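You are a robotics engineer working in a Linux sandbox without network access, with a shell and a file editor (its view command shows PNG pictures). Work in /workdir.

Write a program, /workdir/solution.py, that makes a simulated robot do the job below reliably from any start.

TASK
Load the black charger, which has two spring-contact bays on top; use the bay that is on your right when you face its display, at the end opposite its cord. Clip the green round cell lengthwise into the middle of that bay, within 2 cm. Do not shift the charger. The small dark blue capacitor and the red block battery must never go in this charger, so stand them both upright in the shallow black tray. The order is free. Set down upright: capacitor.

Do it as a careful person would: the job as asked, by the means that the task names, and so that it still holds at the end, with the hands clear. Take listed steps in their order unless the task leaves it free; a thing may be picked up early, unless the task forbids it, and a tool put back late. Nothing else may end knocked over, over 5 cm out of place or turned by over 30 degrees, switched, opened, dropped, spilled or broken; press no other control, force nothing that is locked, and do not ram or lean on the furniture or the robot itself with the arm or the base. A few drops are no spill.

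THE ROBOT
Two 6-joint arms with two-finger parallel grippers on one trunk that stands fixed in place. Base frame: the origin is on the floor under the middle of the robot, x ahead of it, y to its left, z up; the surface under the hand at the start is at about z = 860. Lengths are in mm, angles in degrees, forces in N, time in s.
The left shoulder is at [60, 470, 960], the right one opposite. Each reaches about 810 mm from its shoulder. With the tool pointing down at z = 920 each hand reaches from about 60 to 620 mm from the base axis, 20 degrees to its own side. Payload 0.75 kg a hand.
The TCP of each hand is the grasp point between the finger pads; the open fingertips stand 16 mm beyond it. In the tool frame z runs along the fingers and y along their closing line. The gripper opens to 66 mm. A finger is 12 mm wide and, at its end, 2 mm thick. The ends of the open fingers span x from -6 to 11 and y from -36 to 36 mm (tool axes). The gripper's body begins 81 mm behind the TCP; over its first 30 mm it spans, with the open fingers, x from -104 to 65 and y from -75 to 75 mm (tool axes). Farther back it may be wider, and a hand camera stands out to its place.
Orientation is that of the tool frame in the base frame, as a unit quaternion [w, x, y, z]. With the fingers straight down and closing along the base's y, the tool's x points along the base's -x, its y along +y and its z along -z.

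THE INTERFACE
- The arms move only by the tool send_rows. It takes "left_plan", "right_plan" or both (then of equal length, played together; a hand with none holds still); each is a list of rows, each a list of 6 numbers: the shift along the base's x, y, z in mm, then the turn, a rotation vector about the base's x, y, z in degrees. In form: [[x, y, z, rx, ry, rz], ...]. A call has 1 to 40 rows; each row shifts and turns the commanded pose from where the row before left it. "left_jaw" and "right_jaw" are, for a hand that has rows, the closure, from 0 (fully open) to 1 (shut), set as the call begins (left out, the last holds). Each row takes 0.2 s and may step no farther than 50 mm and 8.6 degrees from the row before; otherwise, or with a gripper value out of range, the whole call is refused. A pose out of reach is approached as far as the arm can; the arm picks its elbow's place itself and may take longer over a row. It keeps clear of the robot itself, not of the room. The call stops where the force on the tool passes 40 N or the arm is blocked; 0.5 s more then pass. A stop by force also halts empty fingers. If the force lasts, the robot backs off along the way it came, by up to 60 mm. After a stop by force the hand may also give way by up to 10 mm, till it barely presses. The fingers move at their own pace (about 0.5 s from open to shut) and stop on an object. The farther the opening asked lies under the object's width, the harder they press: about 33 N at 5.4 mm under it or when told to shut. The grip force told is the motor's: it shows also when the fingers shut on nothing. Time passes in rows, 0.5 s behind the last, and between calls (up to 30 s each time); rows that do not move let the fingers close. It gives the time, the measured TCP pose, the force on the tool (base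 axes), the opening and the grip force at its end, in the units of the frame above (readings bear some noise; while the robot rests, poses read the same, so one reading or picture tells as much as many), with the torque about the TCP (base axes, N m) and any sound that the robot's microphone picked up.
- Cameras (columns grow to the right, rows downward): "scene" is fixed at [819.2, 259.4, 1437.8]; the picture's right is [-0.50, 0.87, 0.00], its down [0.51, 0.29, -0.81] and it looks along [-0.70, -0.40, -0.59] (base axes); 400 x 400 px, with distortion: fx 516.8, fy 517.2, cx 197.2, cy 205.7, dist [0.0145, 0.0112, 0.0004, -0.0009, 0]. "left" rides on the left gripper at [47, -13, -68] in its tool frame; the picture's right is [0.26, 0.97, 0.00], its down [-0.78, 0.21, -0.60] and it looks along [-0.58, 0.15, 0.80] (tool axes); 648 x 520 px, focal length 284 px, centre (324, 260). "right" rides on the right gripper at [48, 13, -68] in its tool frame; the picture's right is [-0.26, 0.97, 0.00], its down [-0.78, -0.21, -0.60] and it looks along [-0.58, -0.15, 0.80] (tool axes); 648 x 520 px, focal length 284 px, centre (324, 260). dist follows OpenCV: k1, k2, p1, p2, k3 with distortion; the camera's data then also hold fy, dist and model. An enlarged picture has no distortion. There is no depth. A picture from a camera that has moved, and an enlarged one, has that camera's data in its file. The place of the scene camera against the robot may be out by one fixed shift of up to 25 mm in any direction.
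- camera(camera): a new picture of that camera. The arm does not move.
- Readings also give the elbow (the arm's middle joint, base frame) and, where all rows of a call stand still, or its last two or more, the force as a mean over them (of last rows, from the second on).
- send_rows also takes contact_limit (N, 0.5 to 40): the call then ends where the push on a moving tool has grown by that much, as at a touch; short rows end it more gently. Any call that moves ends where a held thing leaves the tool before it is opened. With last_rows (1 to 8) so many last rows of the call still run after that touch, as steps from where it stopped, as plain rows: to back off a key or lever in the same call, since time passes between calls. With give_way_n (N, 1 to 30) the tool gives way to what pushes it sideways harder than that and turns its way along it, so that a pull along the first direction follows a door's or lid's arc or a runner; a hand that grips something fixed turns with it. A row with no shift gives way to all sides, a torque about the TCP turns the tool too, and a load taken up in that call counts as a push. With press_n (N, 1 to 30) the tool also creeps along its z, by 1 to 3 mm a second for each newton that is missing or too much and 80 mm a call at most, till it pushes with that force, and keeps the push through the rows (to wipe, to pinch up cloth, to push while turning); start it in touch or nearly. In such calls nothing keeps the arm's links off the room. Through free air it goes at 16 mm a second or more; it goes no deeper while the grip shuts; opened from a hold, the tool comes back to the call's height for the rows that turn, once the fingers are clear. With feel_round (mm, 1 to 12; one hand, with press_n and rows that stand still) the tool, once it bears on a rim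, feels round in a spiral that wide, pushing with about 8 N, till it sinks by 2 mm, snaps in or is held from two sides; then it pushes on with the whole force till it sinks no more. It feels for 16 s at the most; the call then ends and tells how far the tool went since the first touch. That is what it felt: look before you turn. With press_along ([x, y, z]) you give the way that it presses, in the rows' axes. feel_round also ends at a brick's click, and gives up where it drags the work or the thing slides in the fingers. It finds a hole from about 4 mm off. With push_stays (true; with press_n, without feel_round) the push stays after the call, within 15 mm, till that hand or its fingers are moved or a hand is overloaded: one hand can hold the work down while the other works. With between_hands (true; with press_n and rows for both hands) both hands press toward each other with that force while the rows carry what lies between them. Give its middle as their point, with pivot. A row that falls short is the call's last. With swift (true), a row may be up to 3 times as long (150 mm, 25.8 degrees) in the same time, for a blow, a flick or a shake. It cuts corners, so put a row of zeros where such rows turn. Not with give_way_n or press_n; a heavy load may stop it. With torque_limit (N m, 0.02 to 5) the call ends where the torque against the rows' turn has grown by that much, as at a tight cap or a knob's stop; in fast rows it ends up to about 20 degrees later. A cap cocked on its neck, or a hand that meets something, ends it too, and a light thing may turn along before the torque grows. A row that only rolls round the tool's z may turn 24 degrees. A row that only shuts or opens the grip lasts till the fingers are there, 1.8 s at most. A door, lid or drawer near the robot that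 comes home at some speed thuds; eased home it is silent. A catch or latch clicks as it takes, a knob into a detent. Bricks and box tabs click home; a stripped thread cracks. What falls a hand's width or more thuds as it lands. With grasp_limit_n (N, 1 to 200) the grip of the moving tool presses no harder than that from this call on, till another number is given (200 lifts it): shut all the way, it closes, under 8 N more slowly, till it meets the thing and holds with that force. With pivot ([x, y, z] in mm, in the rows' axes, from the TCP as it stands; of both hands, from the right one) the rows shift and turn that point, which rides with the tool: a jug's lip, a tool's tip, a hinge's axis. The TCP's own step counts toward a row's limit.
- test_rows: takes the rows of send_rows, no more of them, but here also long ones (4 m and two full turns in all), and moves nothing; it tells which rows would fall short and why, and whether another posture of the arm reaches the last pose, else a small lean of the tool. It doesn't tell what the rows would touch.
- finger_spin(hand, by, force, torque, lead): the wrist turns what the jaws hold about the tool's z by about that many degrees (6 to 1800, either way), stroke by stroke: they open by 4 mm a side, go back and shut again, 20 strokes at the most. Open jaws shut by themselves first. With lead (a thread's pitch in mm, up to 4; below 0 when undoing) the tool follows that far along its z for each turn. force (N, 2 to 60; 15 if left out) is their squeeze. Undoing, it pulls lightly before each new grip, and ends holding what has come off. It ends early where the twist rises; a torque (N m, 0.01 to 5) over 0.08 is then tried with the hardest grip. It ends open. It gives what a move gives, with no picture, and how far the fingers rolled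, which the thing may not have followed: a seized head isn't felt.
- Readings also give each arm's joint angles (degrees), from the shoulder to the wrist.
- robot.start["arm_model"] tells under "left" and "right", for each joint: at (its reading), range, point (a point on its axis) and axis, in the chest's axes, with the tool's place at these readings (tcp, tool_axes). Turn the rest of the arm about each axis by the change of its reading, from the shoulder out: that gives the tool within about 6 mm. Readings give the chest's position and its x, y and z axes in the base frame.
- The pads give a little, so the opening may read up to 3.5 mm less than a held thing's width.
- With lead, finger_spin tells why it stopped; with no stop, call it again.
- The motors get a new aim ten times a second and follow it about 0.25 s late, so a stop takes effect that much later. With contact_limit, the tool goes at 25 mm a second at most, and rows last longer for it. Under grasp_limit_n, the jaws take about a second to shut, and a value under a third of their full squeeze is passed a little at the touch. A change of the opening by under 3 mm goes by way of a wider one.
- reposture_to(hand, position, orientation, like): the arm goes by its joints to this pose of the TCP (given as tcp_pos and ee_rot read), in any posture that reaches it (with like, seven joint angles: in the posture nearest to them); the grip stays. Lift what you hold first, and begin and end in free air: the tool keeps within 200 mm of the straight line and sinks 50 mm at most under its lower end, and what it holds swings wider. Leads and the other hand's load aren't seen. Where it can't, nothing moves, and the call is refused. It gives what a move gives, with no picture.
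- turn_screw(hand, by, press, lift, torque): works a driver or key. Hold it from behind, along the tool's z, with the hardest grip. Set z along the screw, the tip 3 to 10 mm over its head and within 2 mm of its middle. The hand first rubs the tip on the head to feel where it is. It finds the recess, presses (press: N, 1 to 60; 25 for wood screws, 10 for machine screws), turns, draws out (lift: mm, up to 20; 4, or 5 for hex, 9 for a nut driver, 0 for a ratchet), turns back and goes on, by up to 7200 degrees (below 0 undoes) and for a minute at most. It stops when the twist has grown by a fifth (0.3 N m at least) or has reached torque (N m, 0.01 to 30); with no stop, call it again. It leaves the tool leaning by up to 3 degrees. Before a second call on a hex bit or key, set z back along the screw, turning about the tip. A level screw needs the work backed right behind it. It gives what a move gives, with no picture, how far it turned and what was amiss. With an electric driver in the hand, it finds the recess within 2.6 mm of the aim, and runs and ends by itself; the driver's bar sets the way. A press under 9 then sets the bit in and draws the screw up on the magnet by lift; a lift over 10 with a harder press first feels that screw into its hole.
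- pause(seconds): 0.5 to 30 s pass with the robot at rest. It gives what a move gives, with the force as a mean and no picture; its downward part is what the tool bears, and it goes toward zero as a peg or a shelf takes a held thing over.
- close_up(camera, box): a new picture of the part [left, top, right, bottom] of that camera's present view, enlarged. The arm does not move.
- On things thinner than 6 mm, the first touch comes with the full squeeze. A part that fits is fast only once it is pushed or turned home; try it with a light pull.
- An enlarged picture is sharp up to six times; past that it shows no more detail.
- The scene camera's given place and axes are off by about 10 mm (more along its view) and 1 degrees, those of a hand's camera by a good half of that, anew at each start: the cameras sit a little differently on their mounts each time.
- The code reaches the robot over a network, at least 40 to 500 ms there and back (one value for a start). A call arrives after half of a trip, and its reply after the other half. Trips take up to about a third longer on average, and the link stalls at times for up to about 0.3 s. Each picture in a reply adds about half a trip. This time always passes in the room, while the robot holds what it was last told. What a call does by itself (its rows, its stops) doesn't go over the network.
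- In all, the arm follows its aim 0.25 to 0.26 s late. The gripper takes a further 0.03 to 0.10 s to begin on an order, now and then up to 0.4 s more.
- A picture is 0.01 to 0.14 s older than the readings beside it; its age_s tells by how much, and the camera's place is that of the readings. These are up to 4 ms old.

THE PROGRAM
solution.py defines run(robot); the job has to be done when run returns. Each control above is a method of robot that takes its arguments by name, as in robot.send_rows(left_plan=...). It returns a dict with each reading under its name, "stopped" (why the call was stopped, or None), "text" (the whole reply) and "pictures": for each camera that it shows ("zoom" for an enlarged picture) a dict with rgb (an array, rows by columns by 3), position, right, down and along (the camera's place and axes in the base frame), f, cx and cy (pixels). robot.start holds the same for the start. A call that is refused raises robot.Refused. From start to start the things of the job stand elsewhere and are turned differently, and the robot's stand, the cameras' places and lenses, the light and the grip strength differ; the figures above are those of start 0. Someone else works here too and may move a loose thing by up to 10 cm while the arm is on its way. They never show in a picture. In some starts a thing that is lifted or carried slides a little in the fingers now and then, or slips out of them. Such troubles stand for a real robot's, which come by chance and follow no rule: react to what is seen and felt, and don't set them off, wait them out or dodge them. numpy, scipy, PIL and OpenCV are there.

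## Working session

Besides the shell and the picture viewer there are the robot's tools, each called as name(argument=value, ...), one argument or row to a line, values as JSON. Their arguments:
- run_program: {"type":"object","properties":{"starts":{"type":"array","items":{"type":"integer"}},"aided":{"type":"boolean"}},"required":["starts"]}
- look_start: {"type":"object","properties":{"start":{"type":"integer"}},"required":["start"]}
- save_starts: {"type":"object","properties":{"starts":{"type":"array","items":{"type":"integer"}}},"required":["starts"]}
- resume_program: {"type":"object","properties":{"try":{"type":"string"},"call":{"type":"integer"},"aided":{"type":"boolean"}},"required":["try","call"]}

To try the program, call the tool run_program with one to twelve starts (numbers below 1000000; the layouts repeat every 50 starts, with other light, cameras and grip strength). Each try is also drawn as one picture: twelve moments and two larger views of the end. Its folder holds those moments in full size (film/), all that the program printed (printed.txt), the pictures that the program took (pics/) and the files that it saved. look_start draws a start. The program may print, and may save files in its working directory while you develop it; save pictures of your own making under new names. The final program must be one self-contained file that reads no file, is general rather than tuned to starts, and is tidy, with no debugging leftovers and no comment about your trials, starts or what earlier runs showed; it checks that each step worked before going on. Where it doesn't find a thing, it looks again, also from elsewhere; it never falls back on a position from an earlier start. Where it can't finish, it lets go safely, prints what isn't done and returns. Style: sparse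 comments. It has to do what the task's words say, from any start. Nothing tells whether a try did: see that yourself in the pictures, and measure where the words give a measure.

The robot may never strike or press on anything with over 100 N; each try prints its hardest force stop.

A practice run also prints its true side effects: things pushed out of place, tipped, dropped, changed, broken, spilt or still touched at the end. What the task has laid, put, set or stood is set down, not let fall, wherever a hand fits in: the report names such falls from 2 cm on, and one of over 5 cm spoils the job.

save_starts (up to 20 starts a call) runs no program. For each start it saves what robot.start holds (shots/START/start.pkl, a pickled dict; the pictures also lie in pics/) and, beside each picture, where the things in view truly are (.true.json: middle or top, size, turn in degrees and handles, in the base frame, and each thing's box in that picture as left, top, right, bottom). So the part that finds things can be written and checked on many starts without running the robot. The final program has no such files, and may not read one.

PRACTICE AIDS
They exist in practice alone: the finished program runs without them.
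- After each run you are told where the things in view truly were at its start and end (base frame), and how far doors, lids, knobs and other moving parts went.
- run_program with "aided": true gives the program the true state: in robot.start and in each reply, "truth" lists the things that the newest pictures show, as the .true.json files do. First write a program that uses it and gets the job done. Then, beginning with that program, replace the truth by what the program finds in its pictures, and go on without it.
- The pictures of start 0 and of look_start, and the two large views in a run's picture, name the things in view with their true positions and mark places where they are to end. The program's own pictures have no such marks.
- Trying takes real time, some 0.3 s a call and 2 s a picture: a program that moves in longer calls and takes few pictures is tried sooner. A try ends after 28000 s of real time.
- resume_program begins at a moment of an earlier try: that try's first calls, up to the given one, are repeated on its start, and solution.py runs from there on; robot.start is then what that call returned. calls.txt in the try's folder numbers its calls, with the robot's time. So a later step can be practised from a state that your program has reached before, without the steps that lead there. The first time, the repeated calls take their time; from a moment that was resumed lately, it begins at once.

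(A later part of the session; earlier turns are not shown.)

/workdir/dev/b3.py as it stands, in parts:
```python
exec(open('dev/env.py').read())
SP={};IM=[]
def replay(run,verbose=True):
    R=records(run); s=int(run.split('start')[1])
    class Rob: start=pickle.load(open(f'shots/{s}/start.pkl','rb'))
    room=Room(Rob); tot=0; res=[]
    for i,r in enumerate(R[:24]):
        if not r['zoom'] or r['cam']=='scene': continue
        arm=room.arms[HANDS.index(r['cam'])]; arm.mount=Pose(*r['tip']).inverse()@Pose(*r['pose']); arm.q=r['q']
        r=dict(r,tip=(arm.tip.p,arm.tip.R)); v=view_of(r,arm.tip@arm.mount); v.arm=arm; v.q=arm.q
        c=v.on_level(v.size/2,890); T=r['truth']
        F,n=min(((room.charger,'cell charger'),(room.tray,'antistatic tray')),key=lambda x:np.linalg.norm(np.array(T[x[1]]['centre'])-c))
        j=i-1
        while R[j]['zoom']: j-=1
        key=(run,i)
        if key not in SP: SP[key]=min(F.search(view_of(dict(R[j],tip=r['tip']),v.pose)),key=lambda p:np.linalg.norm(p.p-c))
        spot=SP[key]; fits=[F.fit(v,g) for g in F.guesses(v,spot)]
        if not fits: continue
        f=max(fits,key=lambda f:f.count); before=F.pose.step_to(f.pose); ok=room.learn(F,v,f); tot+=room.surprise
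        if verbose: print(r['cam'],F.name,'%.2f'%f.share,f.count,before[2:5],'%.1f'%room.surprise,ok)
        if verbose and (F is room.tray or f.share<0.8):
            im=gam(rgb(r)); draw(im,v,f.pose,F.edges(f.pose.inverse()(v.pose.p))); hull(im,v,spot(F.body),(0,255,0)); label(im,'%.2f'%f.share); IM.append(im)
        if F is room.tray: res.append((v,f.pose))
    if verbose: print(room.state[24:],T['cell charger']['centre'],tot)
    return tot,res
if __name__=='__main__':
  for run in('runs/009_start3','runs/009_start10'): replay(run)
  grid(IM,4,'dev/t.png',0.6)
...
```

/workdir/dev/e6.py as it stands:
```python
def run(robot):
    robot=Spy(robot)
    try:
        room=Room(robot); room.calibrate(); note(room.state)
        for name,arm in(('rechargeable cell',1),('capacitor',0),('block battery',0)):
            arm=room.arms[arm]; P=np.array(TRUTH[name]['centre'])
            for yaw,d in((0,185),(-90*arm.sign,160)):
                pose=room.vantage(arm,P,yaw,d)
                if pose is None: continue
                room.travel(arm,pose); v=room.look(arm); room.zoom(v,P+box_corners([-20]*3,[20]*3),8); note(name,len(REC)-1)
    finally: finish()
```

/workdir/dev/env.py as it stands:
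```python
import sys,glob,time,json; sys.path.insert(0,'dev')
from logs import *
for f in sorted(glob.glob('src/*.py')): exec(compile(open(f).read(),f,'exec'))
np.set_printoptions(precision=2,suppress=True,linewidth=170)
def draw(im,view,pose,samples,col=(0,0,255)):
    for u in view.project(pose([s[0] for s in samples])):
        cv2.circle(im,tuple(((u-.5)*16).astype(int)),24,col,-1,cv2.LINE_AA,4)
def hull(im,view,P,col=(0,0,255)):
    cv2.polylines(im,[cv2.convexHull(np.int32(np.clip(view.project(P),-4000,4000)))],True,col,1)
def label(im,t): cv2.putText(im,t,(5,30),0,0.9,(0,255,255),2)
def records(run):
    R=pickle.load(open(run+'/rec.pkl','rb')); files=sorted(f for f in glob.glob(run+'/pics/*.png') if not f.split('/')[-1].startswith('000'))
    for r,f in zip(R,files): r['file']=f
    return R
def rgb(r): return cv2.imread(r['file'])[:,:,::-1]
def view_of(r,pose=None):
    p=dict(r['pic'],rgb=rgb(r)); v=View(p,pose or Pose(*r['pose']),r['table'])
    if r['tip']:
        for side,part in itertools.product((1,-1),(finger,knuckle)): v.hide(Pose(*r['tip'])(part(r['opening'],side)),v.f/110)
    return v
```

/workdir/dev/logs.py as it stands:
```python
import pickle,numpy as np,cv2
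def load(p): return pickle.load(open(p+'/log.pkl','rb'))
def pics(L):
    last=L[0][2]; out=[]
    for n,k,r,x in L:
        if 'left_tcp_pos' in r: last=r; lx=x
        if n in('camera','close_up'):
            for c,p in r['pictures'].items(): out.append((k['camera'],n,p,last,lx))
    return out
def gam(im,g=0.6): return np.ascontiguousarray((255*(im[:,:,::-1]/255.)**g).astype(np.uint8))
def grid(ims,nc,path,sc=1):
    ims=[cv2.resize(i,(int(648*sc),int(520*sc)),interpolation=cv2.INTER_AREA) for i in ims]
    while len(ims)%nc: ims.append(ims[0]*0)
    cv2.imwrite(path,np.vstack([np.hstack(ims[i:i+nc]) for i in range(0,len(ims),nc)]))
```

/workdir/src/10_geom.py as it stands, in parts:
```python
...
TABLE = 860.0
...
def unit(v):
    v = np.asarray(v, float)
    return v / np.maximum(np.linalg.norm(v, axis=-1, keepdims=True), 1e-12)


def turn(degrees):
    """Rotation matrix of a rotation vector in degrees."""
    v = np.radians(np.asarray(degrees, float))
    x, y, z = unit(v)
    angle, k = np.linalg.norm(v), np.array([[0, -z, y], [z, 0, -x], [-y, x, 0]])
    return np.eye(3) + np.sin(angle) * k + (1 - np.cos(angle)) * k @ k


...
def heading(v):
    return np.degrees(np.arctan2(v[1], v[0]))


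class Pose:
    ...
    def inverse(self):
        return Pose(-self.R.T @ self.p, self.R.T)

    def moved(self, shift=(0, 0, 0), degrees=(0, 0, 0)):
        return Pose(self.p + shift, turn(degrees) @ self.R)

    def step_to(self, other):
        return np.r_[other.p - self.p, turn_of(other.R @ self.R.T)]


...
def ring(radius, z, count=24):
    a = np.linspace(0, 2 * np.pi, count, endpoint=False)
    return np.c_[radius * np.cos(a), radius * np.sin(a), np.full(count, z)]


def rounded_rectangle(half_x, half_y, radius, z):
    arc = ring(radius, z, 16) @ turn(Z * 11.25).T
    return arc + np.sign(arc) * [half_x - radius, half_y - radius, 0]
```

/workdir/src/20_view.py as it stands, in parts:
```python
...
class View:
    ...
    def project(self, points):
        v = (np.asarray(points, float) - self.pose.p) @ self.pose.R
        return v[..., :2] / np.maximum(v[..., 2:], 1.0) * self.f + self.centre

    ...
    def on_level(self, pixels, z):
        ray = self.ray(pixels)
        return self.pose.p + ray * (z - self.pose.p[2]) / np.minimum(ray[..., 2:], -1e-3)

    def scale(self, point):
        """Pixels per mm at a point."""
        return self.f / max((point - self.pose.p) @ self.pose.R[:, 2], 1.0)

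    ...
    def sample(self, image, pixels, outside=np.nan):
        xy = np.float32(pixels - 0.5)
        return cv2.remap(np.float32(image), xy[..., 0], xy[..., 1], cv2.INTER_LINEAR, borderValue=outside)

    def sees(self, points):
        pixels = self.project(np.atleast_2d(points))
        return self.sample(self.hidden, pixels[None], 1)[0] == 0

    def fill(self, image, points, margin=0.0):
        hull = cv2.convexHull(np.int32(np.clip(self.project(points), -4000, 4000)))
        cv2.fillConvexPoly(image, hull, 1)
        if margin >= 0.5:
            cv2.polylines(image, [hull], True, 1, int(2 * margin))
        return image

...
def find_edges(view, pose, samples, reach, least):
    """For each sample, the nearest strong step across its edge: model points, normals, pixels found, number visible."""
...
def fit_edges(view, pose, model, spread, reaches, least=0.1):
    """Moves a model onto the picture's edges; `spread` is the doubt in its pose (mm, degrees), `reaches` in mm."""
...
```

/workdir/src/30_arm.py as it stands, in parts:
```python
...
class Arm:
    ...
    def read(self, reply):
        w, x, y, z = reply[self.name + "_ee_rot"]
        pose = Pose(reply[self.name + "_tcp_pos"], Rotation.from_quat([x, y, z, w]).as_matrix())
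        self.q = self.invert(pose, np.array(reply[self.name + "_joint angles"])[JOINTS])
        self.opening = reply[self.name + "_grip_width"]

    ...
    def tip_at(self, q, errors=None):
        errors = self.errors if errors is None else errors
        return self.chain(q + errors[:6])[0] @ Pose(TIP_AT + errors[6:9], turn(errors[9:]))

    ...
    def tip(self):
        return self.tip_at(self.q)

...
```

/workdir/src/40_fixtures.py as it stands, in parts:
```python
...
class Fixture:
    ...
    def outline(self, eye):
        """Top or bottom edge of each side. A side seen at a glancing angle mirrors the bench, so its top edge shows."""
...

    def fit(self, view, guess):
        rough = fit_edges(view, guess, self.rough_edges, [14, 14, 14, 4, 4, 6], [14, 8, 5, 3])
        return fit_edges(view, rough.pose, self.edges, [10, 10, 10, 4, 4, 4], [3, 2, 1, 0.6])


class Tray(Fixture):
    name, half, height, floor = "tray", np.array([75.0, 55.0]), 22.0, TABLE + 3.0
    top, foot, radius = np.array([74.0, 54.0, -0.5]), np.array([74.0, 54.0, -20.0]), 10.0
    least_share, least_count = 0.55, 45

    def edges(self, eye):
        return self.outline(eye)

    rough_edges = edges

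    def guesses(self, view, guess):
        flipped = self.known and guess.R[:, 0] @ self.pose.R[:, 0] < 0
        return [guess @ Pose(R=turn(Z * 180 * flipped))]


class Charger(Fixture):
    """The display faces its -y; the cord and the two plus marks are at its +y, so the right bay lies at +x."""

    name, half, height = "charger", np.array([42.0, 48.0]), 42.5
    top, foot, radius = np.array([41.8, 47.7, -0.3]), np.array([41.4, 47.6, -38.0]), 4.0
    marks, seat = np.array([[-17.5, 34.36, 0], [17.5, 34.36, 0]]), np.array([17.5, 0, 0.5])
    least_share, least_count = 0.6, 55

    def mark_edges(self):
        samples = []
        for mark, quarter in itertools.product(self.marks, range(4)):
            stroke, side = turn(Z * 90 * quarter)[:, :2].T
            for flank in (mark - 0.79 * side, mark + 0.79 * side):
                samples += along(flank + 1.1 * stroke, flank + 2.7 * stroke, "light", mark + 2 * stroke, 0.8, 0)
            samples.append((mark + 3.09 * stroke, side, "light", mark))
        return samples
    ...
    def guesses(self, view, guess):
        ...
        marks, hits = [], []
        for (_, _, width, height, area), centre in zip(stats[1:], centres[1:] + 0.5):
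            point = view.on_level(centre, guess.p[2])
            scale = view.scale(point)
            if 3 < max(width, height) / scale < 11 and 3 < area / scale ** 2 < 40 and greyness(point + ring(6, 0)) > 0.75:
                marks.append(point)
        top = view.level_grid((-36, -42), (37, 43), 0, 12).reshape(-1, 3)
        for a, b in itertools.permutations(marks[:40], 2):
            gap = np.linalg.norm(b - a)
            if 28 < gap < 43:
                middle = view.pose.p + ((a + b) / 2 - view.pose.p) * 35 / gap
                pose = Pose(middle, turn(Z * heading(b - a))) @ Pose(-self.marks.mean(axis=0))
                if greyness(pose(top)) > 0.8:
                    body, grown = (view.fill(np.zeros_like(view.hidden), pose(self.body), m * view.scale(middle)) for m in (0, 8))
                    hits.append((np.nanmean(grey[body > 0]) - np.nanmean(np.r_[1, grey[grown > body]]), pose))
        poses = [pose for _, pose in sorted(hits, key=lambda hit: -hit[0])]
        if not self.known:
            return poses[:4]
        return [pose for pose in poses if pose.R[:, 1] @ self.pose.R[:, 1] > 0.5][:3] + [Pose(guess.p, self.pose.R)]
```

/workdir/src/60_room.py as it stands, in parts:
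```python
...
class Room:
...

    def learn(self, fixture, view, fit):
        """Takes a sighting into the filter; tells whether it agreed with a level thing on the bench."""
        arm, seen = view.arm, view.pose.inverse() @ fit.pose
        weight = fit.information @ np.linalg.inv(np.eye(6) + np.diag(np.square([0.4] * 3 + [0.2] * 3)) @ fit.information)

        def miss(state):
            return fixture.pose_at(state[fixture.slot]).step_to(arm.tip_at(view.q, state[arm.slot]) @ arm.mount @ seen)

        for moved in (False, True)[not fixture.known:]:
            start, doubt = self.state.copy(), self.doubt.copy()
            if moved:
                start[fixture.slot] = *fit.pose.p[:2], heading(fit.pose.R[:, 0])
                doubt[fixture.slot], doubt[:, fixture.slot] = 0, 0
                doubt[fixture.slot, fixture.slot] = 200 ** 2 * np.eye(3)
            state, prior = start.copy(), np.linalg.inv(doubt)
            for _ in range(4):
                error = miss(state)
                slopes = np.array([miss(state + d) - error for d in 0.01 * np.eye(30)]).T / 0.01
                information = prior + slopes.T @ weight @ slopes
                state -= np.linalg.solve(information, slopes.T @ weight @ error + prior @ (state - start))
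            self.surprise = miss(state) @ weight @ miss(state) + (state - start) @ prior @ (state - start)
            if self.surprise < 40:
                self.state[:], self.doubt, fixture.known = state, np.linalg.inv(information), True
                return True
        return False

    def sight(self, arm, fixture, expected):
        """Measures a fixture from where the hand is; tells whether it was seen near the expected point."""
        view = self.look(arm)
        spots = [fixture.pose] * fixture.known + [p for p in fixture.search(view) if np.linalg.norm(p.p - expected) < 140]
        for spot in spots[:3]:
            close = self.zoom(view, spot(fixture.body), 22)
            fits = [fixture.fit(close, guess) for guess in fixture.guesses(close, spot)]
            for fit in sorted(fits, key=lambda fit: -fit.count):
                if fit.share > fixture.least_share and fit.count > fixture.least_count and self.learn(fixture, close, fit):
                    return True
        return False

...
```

View /workdir/dev/t.png

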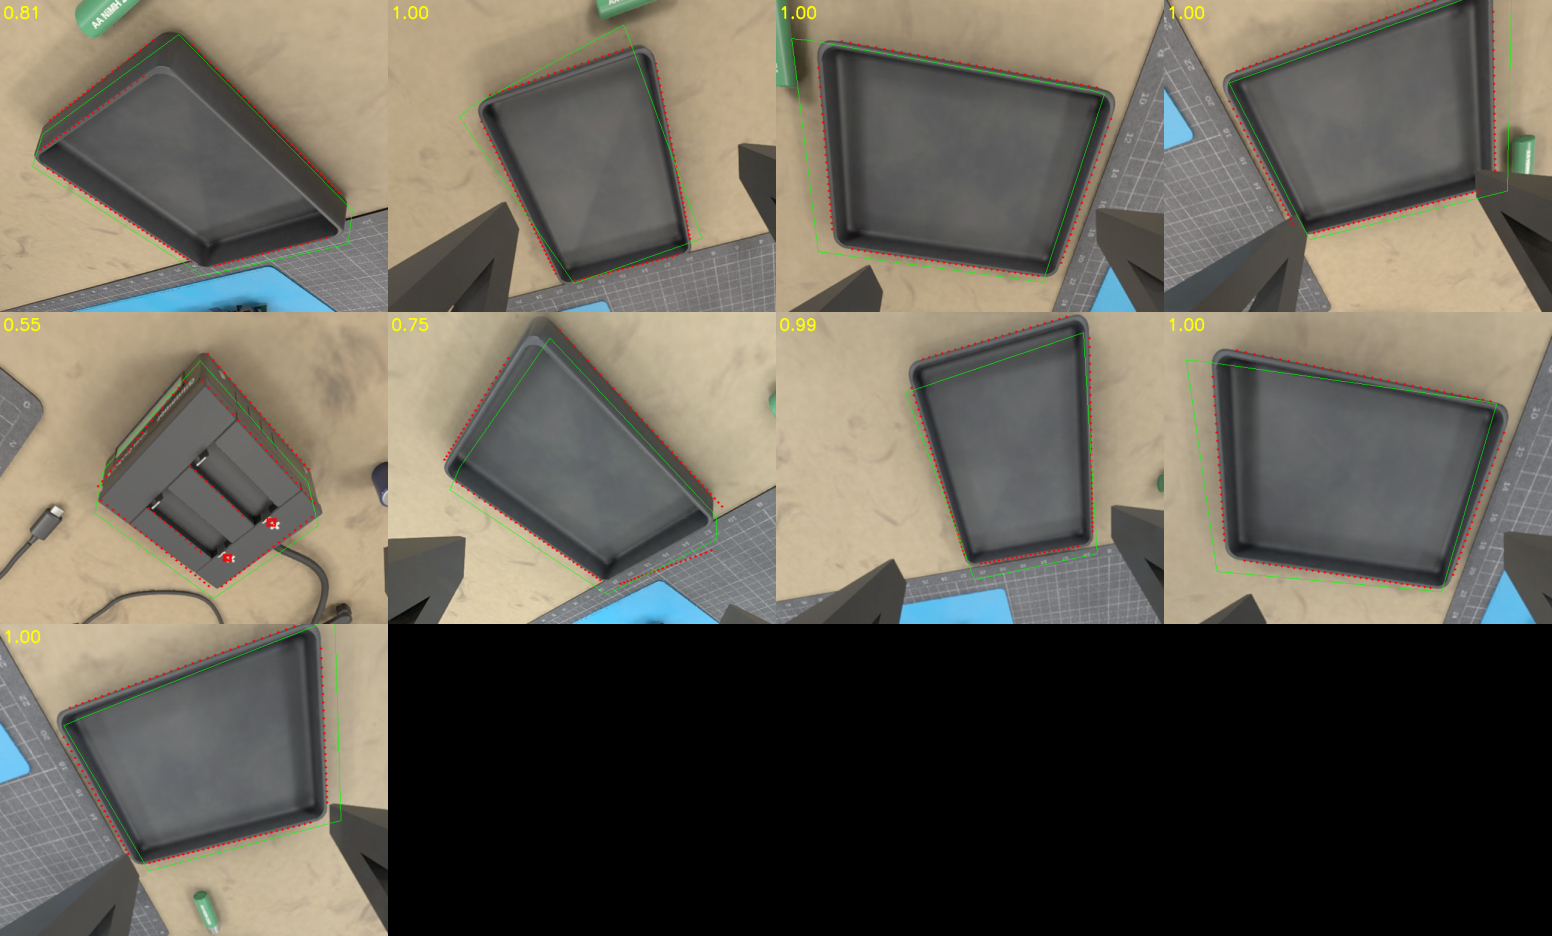

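```bash
cd /workdir; python3 - <<'E'
p='src/40_fixtures.py'; s=open(p).read()
a=s.index("    def fit(self, view, guess):"); b=s.index("class Tray")
s=s[:a]+'''    def fit(self, view, guess, slack):
        """`slack` is the doubt that the arm's errors leave in a pose seen there."""
        spread = np.minimum([14, 14, 14, 4, 4, 6], 1.5 * slack + [14, 14, 1, 0.4, 0.4, 6])
        rough = fit_edges(view, guess, self.rough_edges, spread, [14, 8, 5, 3])
        return fit_edges(view, rough.pose, self.edges, 2 * spread, [2.5, 1.5, 1, 0.6])


'''+s[b:]
s=s.replace('''    top, foot, radius = np.array([74.0, 54.0, -0.5]), np.array([74.0, 54.0, -20.0]), 10.0
    least_share, least_count = 0.55, 45
''','''    top, foot, radius = np.array([74.5, 54.5, -0.5]), np.array([74.0, 54.0, -20.0]), 10.0
    least_share, least_count, blur = 0.6, 45, np.array([1.2] * 3 + [0.8] * 3)
''').replace("    least_share, least_count = 0.6, 55\n","    least_share, least_count, blur = 0.65, 55, np.array([0.4] * 3 + [0.2] * 3)\n")
s=s.replace("        rough = fit_edges(view, guess, self.rough_edges, spread, [14, 8, 5, 3])\n","        rough = fit_edges(view, guess, self.rough_edges, spread, [14, 8, 5, 3])\n")
s=s.replace('''                middle = view.pose.p + ((a + b) / 2 - view.pose.p) * 35 / gap
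''','''                middle = (a + b) / 2
''').replace("if 28 < gap < 43:","if 30 < gap < 40:").replace('''            gap = np.linalg.norm(b - a)
            if 30 < gap < 40:
''','''            if 30 < np.linalg.norm(b - a) < 40:
''')
open(p,'w').write(s)
p='src/60_room.py'; s=open(p).read()
s=s.replace("np.diag(np.square([0.4] * 3 + [0.2] * 3)) @ fit.information","np.diag(fixture.blur ** 2) @ fit.information")
s=s.replace("[fixture.fit(close, guess) for guess","[fixture.fit(close, guess, self.slack(arm, spot.p)) for guess")
s=s.replace('''    def learn(self''','''    def slack(self, arm, point):
        """The doubt (mm, degrees) that an arm's unknown errors leave in the pose of something seen at a point."""
        if arm is None:
            return np.array([20, 20, 15, 1.5, 1.5, 1.5])
        seen = arm.tip.inverse() @ Pose(point)
        slopes = np.array([Pose(point).step_to(arm.tip_at(arm.q, arm.errors + d) @ seen) for d in 0.1 * np.eye(12)]).T / 0.1
        return np.sqrt(np.diag(slopes @ self.doubt[arm.slot, arm.slot] @ slopes.T))

    def learn(self''')
open(p,'w').write(s)
s=open('dev/b3.py').read()
s=s.replace("F.fit(v,g)","F.fit(v,g,room.slack(arm,spot.p))").replace("print(r['cam'],F.name,","print(r['cam'],F.name,room.slack(arm,spot.p)[2:5],")
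open('dev/b3.py','w').write(s)
E
python3 dev/b3.py
cat > src/50_things.py <<'E'


# ---------------------------------------------------------------- the three loose things

LYING = turn(Y * 90)


class Thing:
    """Its z runs from its foot to its silver end. `paint` is its coloured body, `silver` are points on its bare metal."""

    def __init__(self):
        self.pose, self.done = None, False

    @property
    def upright(self):
        return self.pose.R[2, 2] > 0.95

    def bottom(self, pose):
        return pose(self.paint)[:, 2].min()

    def edges(self, eye):
        return outline(self.paint, eye, self.channel, 1.5)

    def blobs(self, view):
        """Pixels of each patch of its colour that has about its size, the best match first."""
        mask = np.uint8(view.mask(self.colour) & (view.hidden == 0))
        gap = int(1.5 * view.scale(view.on_level(view.size / 2, TABLE))) * 2 + 1
        count, labels, stats, centres = cv2.connectedComponentsWithStats(cv2.dilate(mask, np.ones((gap, gap), np.uint8)))
        found = []
        for label in np.argsort(-stats[1:, 4])[:60] + 1:
            pixels = np.float32(np.argwhere((labels == label) & (mask > 0))[:, ::-1] + 0.5)
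            point = view.on_level(centres[label], TABLE + 10)
            share = cv2.contourArea(cv2.convexHull(pixels)) / view.scale(point) ** 2 / self.area
            if len(pixels) > 8 and 0.12 < share < 4 and 130 < point[0] < 600 and abs(point[1]) < 600:
                found.append((abs(np.log(share)), pixels))
        return [pixels for _, pixels in sorted(found, key=lambda blob: blob[0])]

    def shine(self, view, pose):
        """Share of its bare metal that shows as such, less the share that shows in its colour; 0 where none is in sight."""
        points, normals = pose(self.silver[:, :3]), self.silver[:, 3:] @ pose.R.T
        points = points[(np.sum(unit(view.pose.p - points) * normals, axis=1) > 0.2) & view.sees(points)]
        if len(points) < 2:
            return 0.0
        red, green, blue = np.log(np.maximum(view.sample(view.rgb, view.project(points)[None], 1)[0], 0.01)).T
        return 2 * np.mean((np.abs(red - green) < 0.16) & (np.abs(green - blue - 0.04) < 0.14)) - 0.7

    def match(self, view, pixels, floors, slack):
        """The resting pose that best explains a patch of its colour, or None."""
        shown = cv2.fillConvexPoly(np.zeros_like(view.hidden), cv2.convexHull(np.int32(pixels)), 1)
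        clear = view.hidden[::3, ::3] == 0
        shown = (shown[::3, ::3] > 0) & clear
        middle = 3 * np.argwhere(shown).mean(axis=0)[::-1]

        def drawn(pose):
            return (view.fill(np.zeros_like(view.hidden), pose(self.paint))[::3, ::3] > 0) & clear

        def overlap(pose):
            body = drawn(pose)
            return np.sum(body & shown) / np.sum(body | shown)

        guesses = []
        for floor, (rest, yaws) in itertools.product(floors, self.rests):
            for yaw in yaws:
                rotation = turn(Z * yaw) @ rest
                level = floor - self.bottom(Pose(R=rotation))
                pose = Pose(view.on_level(middle, level), rotation)
                body = drawn(pose)
                if body.any():
                    pose = pose.moved(pose.p - view.on_level(3 * np.argwhere(body).mean(axis=0)[::-1], level))
                    guesses.append((overlap(pose) + 0.1 * self.shine(view, pose), pose))
        results = []
        for _, guess in sorted(guesses, key=lambda guess: -guess[0])[:4]:
            fit = fit_edges(view, guess, self.edges, slack * [0, 0, 1, 1, 1, 0] + [5, 5, 1, 0.3, 0.3, 15], [4, 2.5, 1.5, 1])
            if fit.share > 0.45 and fit.count > 12 and overlap(fit.pose) > 0.5:
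                results.append((overlap(fit.pose) + 0.3 * fit.share + 0.2 * self.shine(view, fit.pose), fit.pose))
        return max(results, key=lambda result: result[0], default=(0, None))


def around(radius, heights):
    """Points on a cylinder with their normals."""
    return np.vstack([np.c_[ring(radius, z, 16), ring(1, 0, 16)] for z in heights])


def on_top(points):
    return np.c_[points, np.tile(Z, (len(points), 1))]


class Cell(Thing):
    name, colour, channel, area = "cell", "green", "green", 550
    paint = np.vstack([ring(7, -25), ring(7, 16.5)])
    low, high = np.array([-7, -7, -25]), np.array([7, 7, 25])
    silver = around(7, (19, 22))
    rests = [(LYING, range(0, 360, 15))]


class Capacitor(Thing):
    name, colour, channel, area = "capacitor", "blue", "grey", 330
    paint = np.vstack([ring(7.5, -12.5), ring(7.5, 12.5)])
    low, high = np.array([-7.5, -7.5, -12.5]), np.array([7.5, 7.5, 18.5])
    silver = on_top(ring(4, 12.5, 12))
    rests = [(np.eye(3), [0]), (LYING, range(0, 360, 15))]


class Battery(Thing):
    name, colour, channel, area = "battery", "red", "red", 1000
    paint = np.vstack([rounded_rectangle(13, 9, 2.5, -22.5), rounded_rectangle(13, 9, 2.5, 22.5)])
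    low, high = np.array([-13, -9, -22.5]), np.array([13, 9, 25.5])
    silver = np.vstack([part + [x, 0, 0, 0, 0, 0] for x in (-6.4, 6.4) for part in (around(2.5, [24.2]), on_top(ring(1.5, 25.5, 6)))])
    rests = [(np.eye(3), range(0, 180, 15)), (LYING, range(0, 360, 15)), (LYING @ turn(Z * 90), range(0, 360, 15))]
E
cat > dev/b4.py <<'E'
exec(open('dev/env.py').read())
NAMES={'rechargeable cell':Cell,'capacitor':Capacitor,'block battery':Battery}
ims=[]
for run in('runs/009_start10','runs/009_start3'):
    R=records(run)
    for line in open(run+'/notes.txt'):
        n,_,i=line.strip().rpartition(' ')
        if n not in NAMES: continue
        r=R[int(i)]; T=NAMES[n](); v=view_of(r); t=time.time(); B=T.blobs(v); B0=T.blobs(view_of(R[int(i)-1]))
        sc,p=T.match(v,B[0],[TABLE],np.array([1,1,1.5,.5,.5,1])) if B else (0,None); im=gam(rgb(r),0.8); tr=r['truth'][n]
        if p:
            f=fit_edges(v,p,T.edges,[5,5,20,.3,.3,10],[1.5,1,.6])
            draw(im,v,p,T.edges(p.inverse()(v.pose.p))); print(n,len(B0),len(B),'%.2f'%sc,p.p-tr['centre'],'free z',f.pose.p[2].round(1),'%.2f'%f.share,p.R[:,2],round(heading(p.R[:,0])-tr['yaw']),'shine %.2f'%T.shine(v,p),'%.2fs'%(time.time()-t))
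        else: print(n,len(B0),len(B),'none')
        im[v.mask(T.colour)&(np.indices(im.shape[:2]).sum(0)%4==0)]=(0,255,255); ims.append(im[110:410,137:511])
grid(ims,4,'dev/t.png',0.55)
E
python3 dev/b4.py
```

```text
left charger [0.52 0.42 0.35] 1.00 144 [-0.92 -0.23  0.66] 0.0 True
left charger [0.41 0.37 0.34] 0.98 141 [ 0.4   0.14 -0.27] 0.3 True
left charger [0.32 0.25 0.27] 0.82 134 [ 0.8  -0.27 -0.41] 1.3 True
left tray [0.64 0.21 0.26] 0.80 104 [-2.5  -0.33  0.03] 2.9 True
right tray [1.26 0.85 0.78] 1.00 108 [ 1.11 -2.58 -1.4 ] 1.4 True
right tray [1.02 0.64 0.62] 1.00 108 [-0.67 -0.71 -0.5 ] 1.0 True
right tray [0.75 0.62 0.64] 1.00 99 [-0.15  0.45 -0.62] 1.0 True
right charger [0.51 0.26 0.25] 0.91 168 [ 0.13 -0.08 -0.09] 0.2 True
[ 479.15    3.36    0.3   429.9  -246.73    0.12] [480.0, 0.0, 883.0] 8.185484721428486
left charger [0.51 0.66 0.47] 0.97 140 [-0.43  0.64 -1.48] 0.3 True
left charger [0.37 0.53 0.47] 0.99 132 [-0.14 -0.02  0.21] 0.6 True
left charger [0.31 0.34 0.4 ] 1.00 144 [-0.19 -0.17 -0.3 ] 0.5 True
left charger [0.26 0.25 0.31] 1.00 144 [-0.16 -0.1  -0.12] 0.2 True
left tray [0.7  0.34 0.53] 0.90 97 [-1.32 -0.24  0.09] 0.7 True
right tray [1.28 1.01 0.84] 1.00 108 [-0.85  0.98  0.42] 1.8 True
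right tray [0.92 0.68 0.66] 1.00 108 [ 0.13 -0.52 -1.04] 1.0 True
right tray [0.72 0.63 0.64] 1.00 106 [ 0.22  0.62 -0.68] 0.5 True
right charger [0.48 0.31 0.29] 0.92 153 [ 1.38  0.17 -0.69] 1.1 True
[ 427.33   96.74   -0.43  375.58 -153.29   -0.55] [430.0, 100.0, 883.0] 6.603842257765802
(74.5, 54.5, -0.5) (74, 54, -20) [np.float64(8.2), np.float64(6.6)]
(74.5, 54.5, -0.5) (73, 53, -20) [np.float64(6.7), np.float64(6.6)]
(74, 54, -0.5) (72, 52, -20) [np.float64(15.1), np.float64(11.4)]
(74.5, 54.5, -0.5) (71, 51, -20) [np.float64(17.9), np.float64(12.9)]
(75, 55, -0.5) (72, 52, -20) [np.float64(10.3), np.float64(9.8)]
(73.5, 53.5, -0.5) (73.5, 53.5, -20) [np.float64(16.4), np.float64(14.7)]
rechargeable cell 1 1 1.30 [-5.58 -5.74 -2.82] free z 860.5 0.82 [ 0.01  1.   -0.01] -93 shine 0.44 0.33s
rechargeable cell 1 1 1.34 [-6.61 -5.23  1.14] free z 868.8 0.81 [ 0.  1. -0.] -85 shine 0.63 0.38s
capacitor 3 1 1.28 [-10.01  -3.91  -0.67] free z 874.8 0.67 [-0.01  0.    1.  ] -60 shine 1.30 0.37s
capacitor 3 1 1.23 [-9.84 -1.87 -1.82] free z 873.5 0.71 [-0.01  0.01  1.  ] -62 shine 1.30 0.42s
block battery 1 1 1.51 [-7.36 -6.1  -7.19] free z 876.5 0.93 [-0.03 -0.01  1.  ] 0 shine 1.30 0.35s
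block battery 1 1 1.32 [-9.66 -4.59 -5.76] free z 878.3 0.94 [-0.02  0.03  1.  ] 180 shine 0.60 0.38s
rechargeable cell 1 1 1.29 [3.59 3.22 0.13] free z 867.3 0.82 [-0.  1. -0.] -87 shine 0.44 0.35s
rechargeable cell 1 1 1.29 [3.81 4.59 0.37] free z 867.5 0.81 [ 0.  1. -0.] -83 shine 0.44 0.37s
capacitor 1 1 1.35 [-0.12  3.5  -2.31] free z 872.6 0.81 [-0.01 -0.    1.  ] 175 shine 1.30 0.36s
capacitor 1 1 1.35 [ 0.59  4.14 -2.11] free z 872.7 0.88 [0.   0.01 1.  ] 175 shine 1.30 0.43s
block battery 1 1 1.42 [-0.36  2.78 -3.97] free z 880.2 0.97 [-0.03 -0.    1.  ] 1 shine 0.74 0.40s
block battery 1 1 1.41 [-0.1   2.98 -7.01] free z 876.3 1.00 [-0.   -0.01  1.  ] 0 shine 0.86 0.41s
```

View /workdir/dev/t.png

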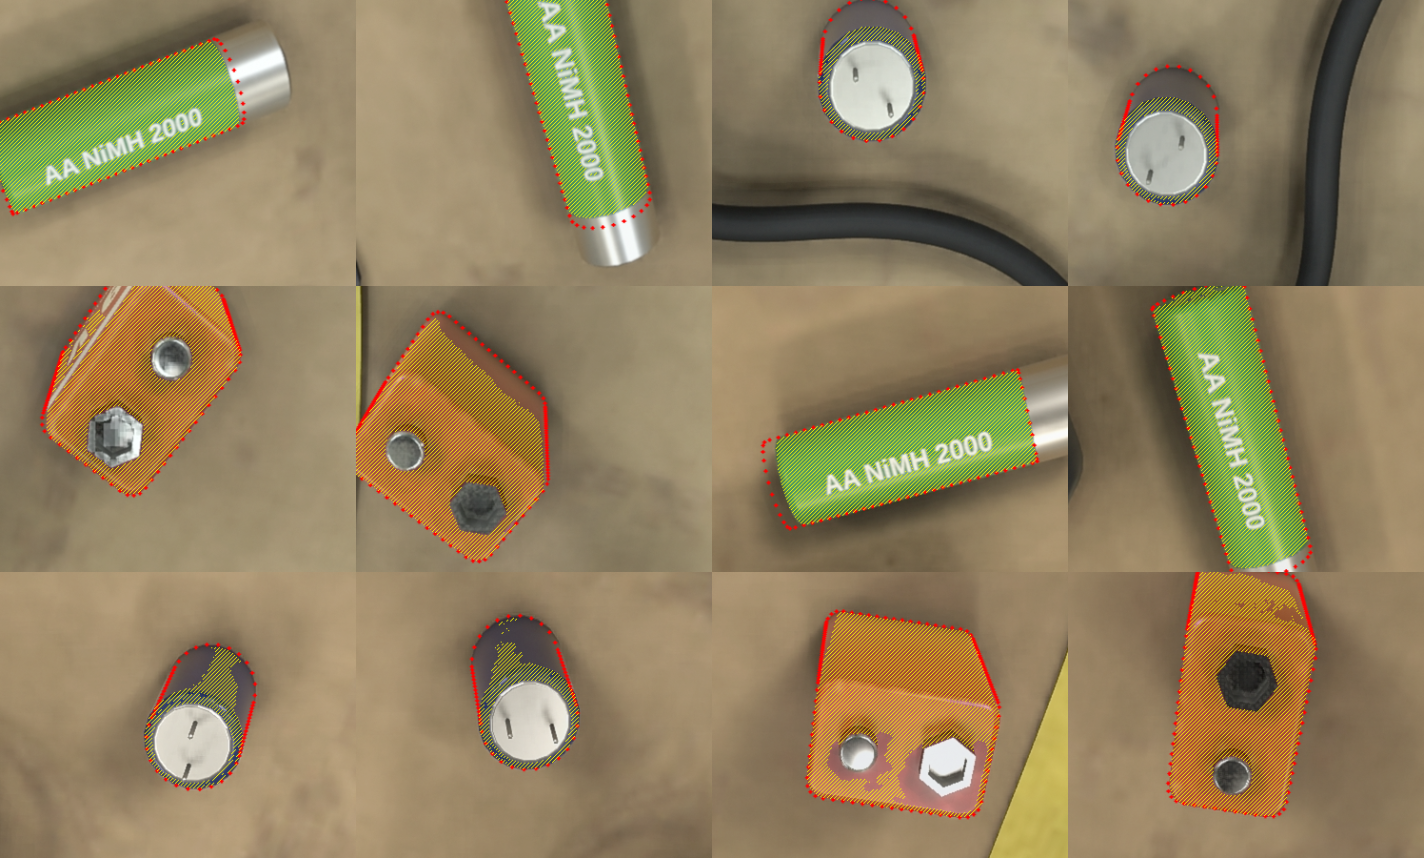

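```bash
cd /workdir; cat > dev/b5.py <<'E'
exec(open('dev/env.py').read())
from scipy.optimize import minimize
NAMES={'rechargeable cell':Cell,'capacitor':Capacitor,'block battery':Battery}
D={n:[] for n in NAMES}
for run in('runs/009_start10','runs/009_start3'):
    R=records(run)
    for line in open(run+'/notes.txt'):
        n,_,i=line.strip().rpartition(' ')
        if n not in NAMES: continue
        r=R[int(i)]; T=NAMES[n](); v=view_of(r); ch=v.channel(T.channel); v.channel=lambda name,ch=ch:ch
        D[n].append((v,T.match(v,T.blobs(v)[0],[TABLE],np.array([0,0,.1,.1,.1,1]))[1]))
def paint(n,x):
    if n=='rechargeable cell': return np.vstack([ring(x[0]-x[2],-25),ring(x[0],-25+x[2]),ring(x[0],x[1])]),867
    if n=='capacitor': return np.vstack([ring(x[0],-x[1]/2),ring(x[0],x[1]/2)]),860+x[1]/2
    return np.vstack([rounded_rectangle(x[0]-e,x[1]-e,x[2]-e,s*(x[3]/2-x[4]+e)) for s in(-1,1) for e in(0,x[4])]),860+x[3]/2
for n,x0 in(('rechargeable cell',[7,15,.3]),('capacitor',[7.5,25]),('block battery',[12.8,8.7,2.5,44,1])):
    def cost(x,pr=False):
        P,z=paint(n,x); m=lambda e:outline(P,e,'c',1.0); tot=[]
        for v,p in D[n]:
            p=Pose([*p.p[:2],z],p.R); f=fit_edges(v,p,m,[3,3,.05,.05,.05,5],[2.5,1.2]); a,b,c,_=find_edges(v,f.pose,m(f.pose.inverse()(v.pose.p)),1.5*v.scale(p.p),0.1)
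            e=np.sum((v.project(f.pose(a))-c)*b,1)/v.scale(p.p); tot.append(np.mean(np.abs(e)))
        if pr: print(np.array(tot))
        return np.mean(tot)
    o=minimize(cost,x0,method='Nelder-Mead',options=dict(maxfev=90,initial_simplex=np.vstack([x0,x0+0.4*np.eye(len(x0))]))); print(n,o.x,o.fun); cost(o.x,True)
E
python3 dev/b5.py
```

```text
rechargeable cell [ 7.02 14.56  0.49] 0.05567375414994966
[0.05 0.1  0.02 0.05]
capacitor [ 7.66 24.09] 0.24044737537869743
[0.25 0.3  0.2  0.21]
block battery [12.88  8.73  2.87 44.44  0.64] 0.11878618871853425
[0.15 0.13 0.12 0.08]
```

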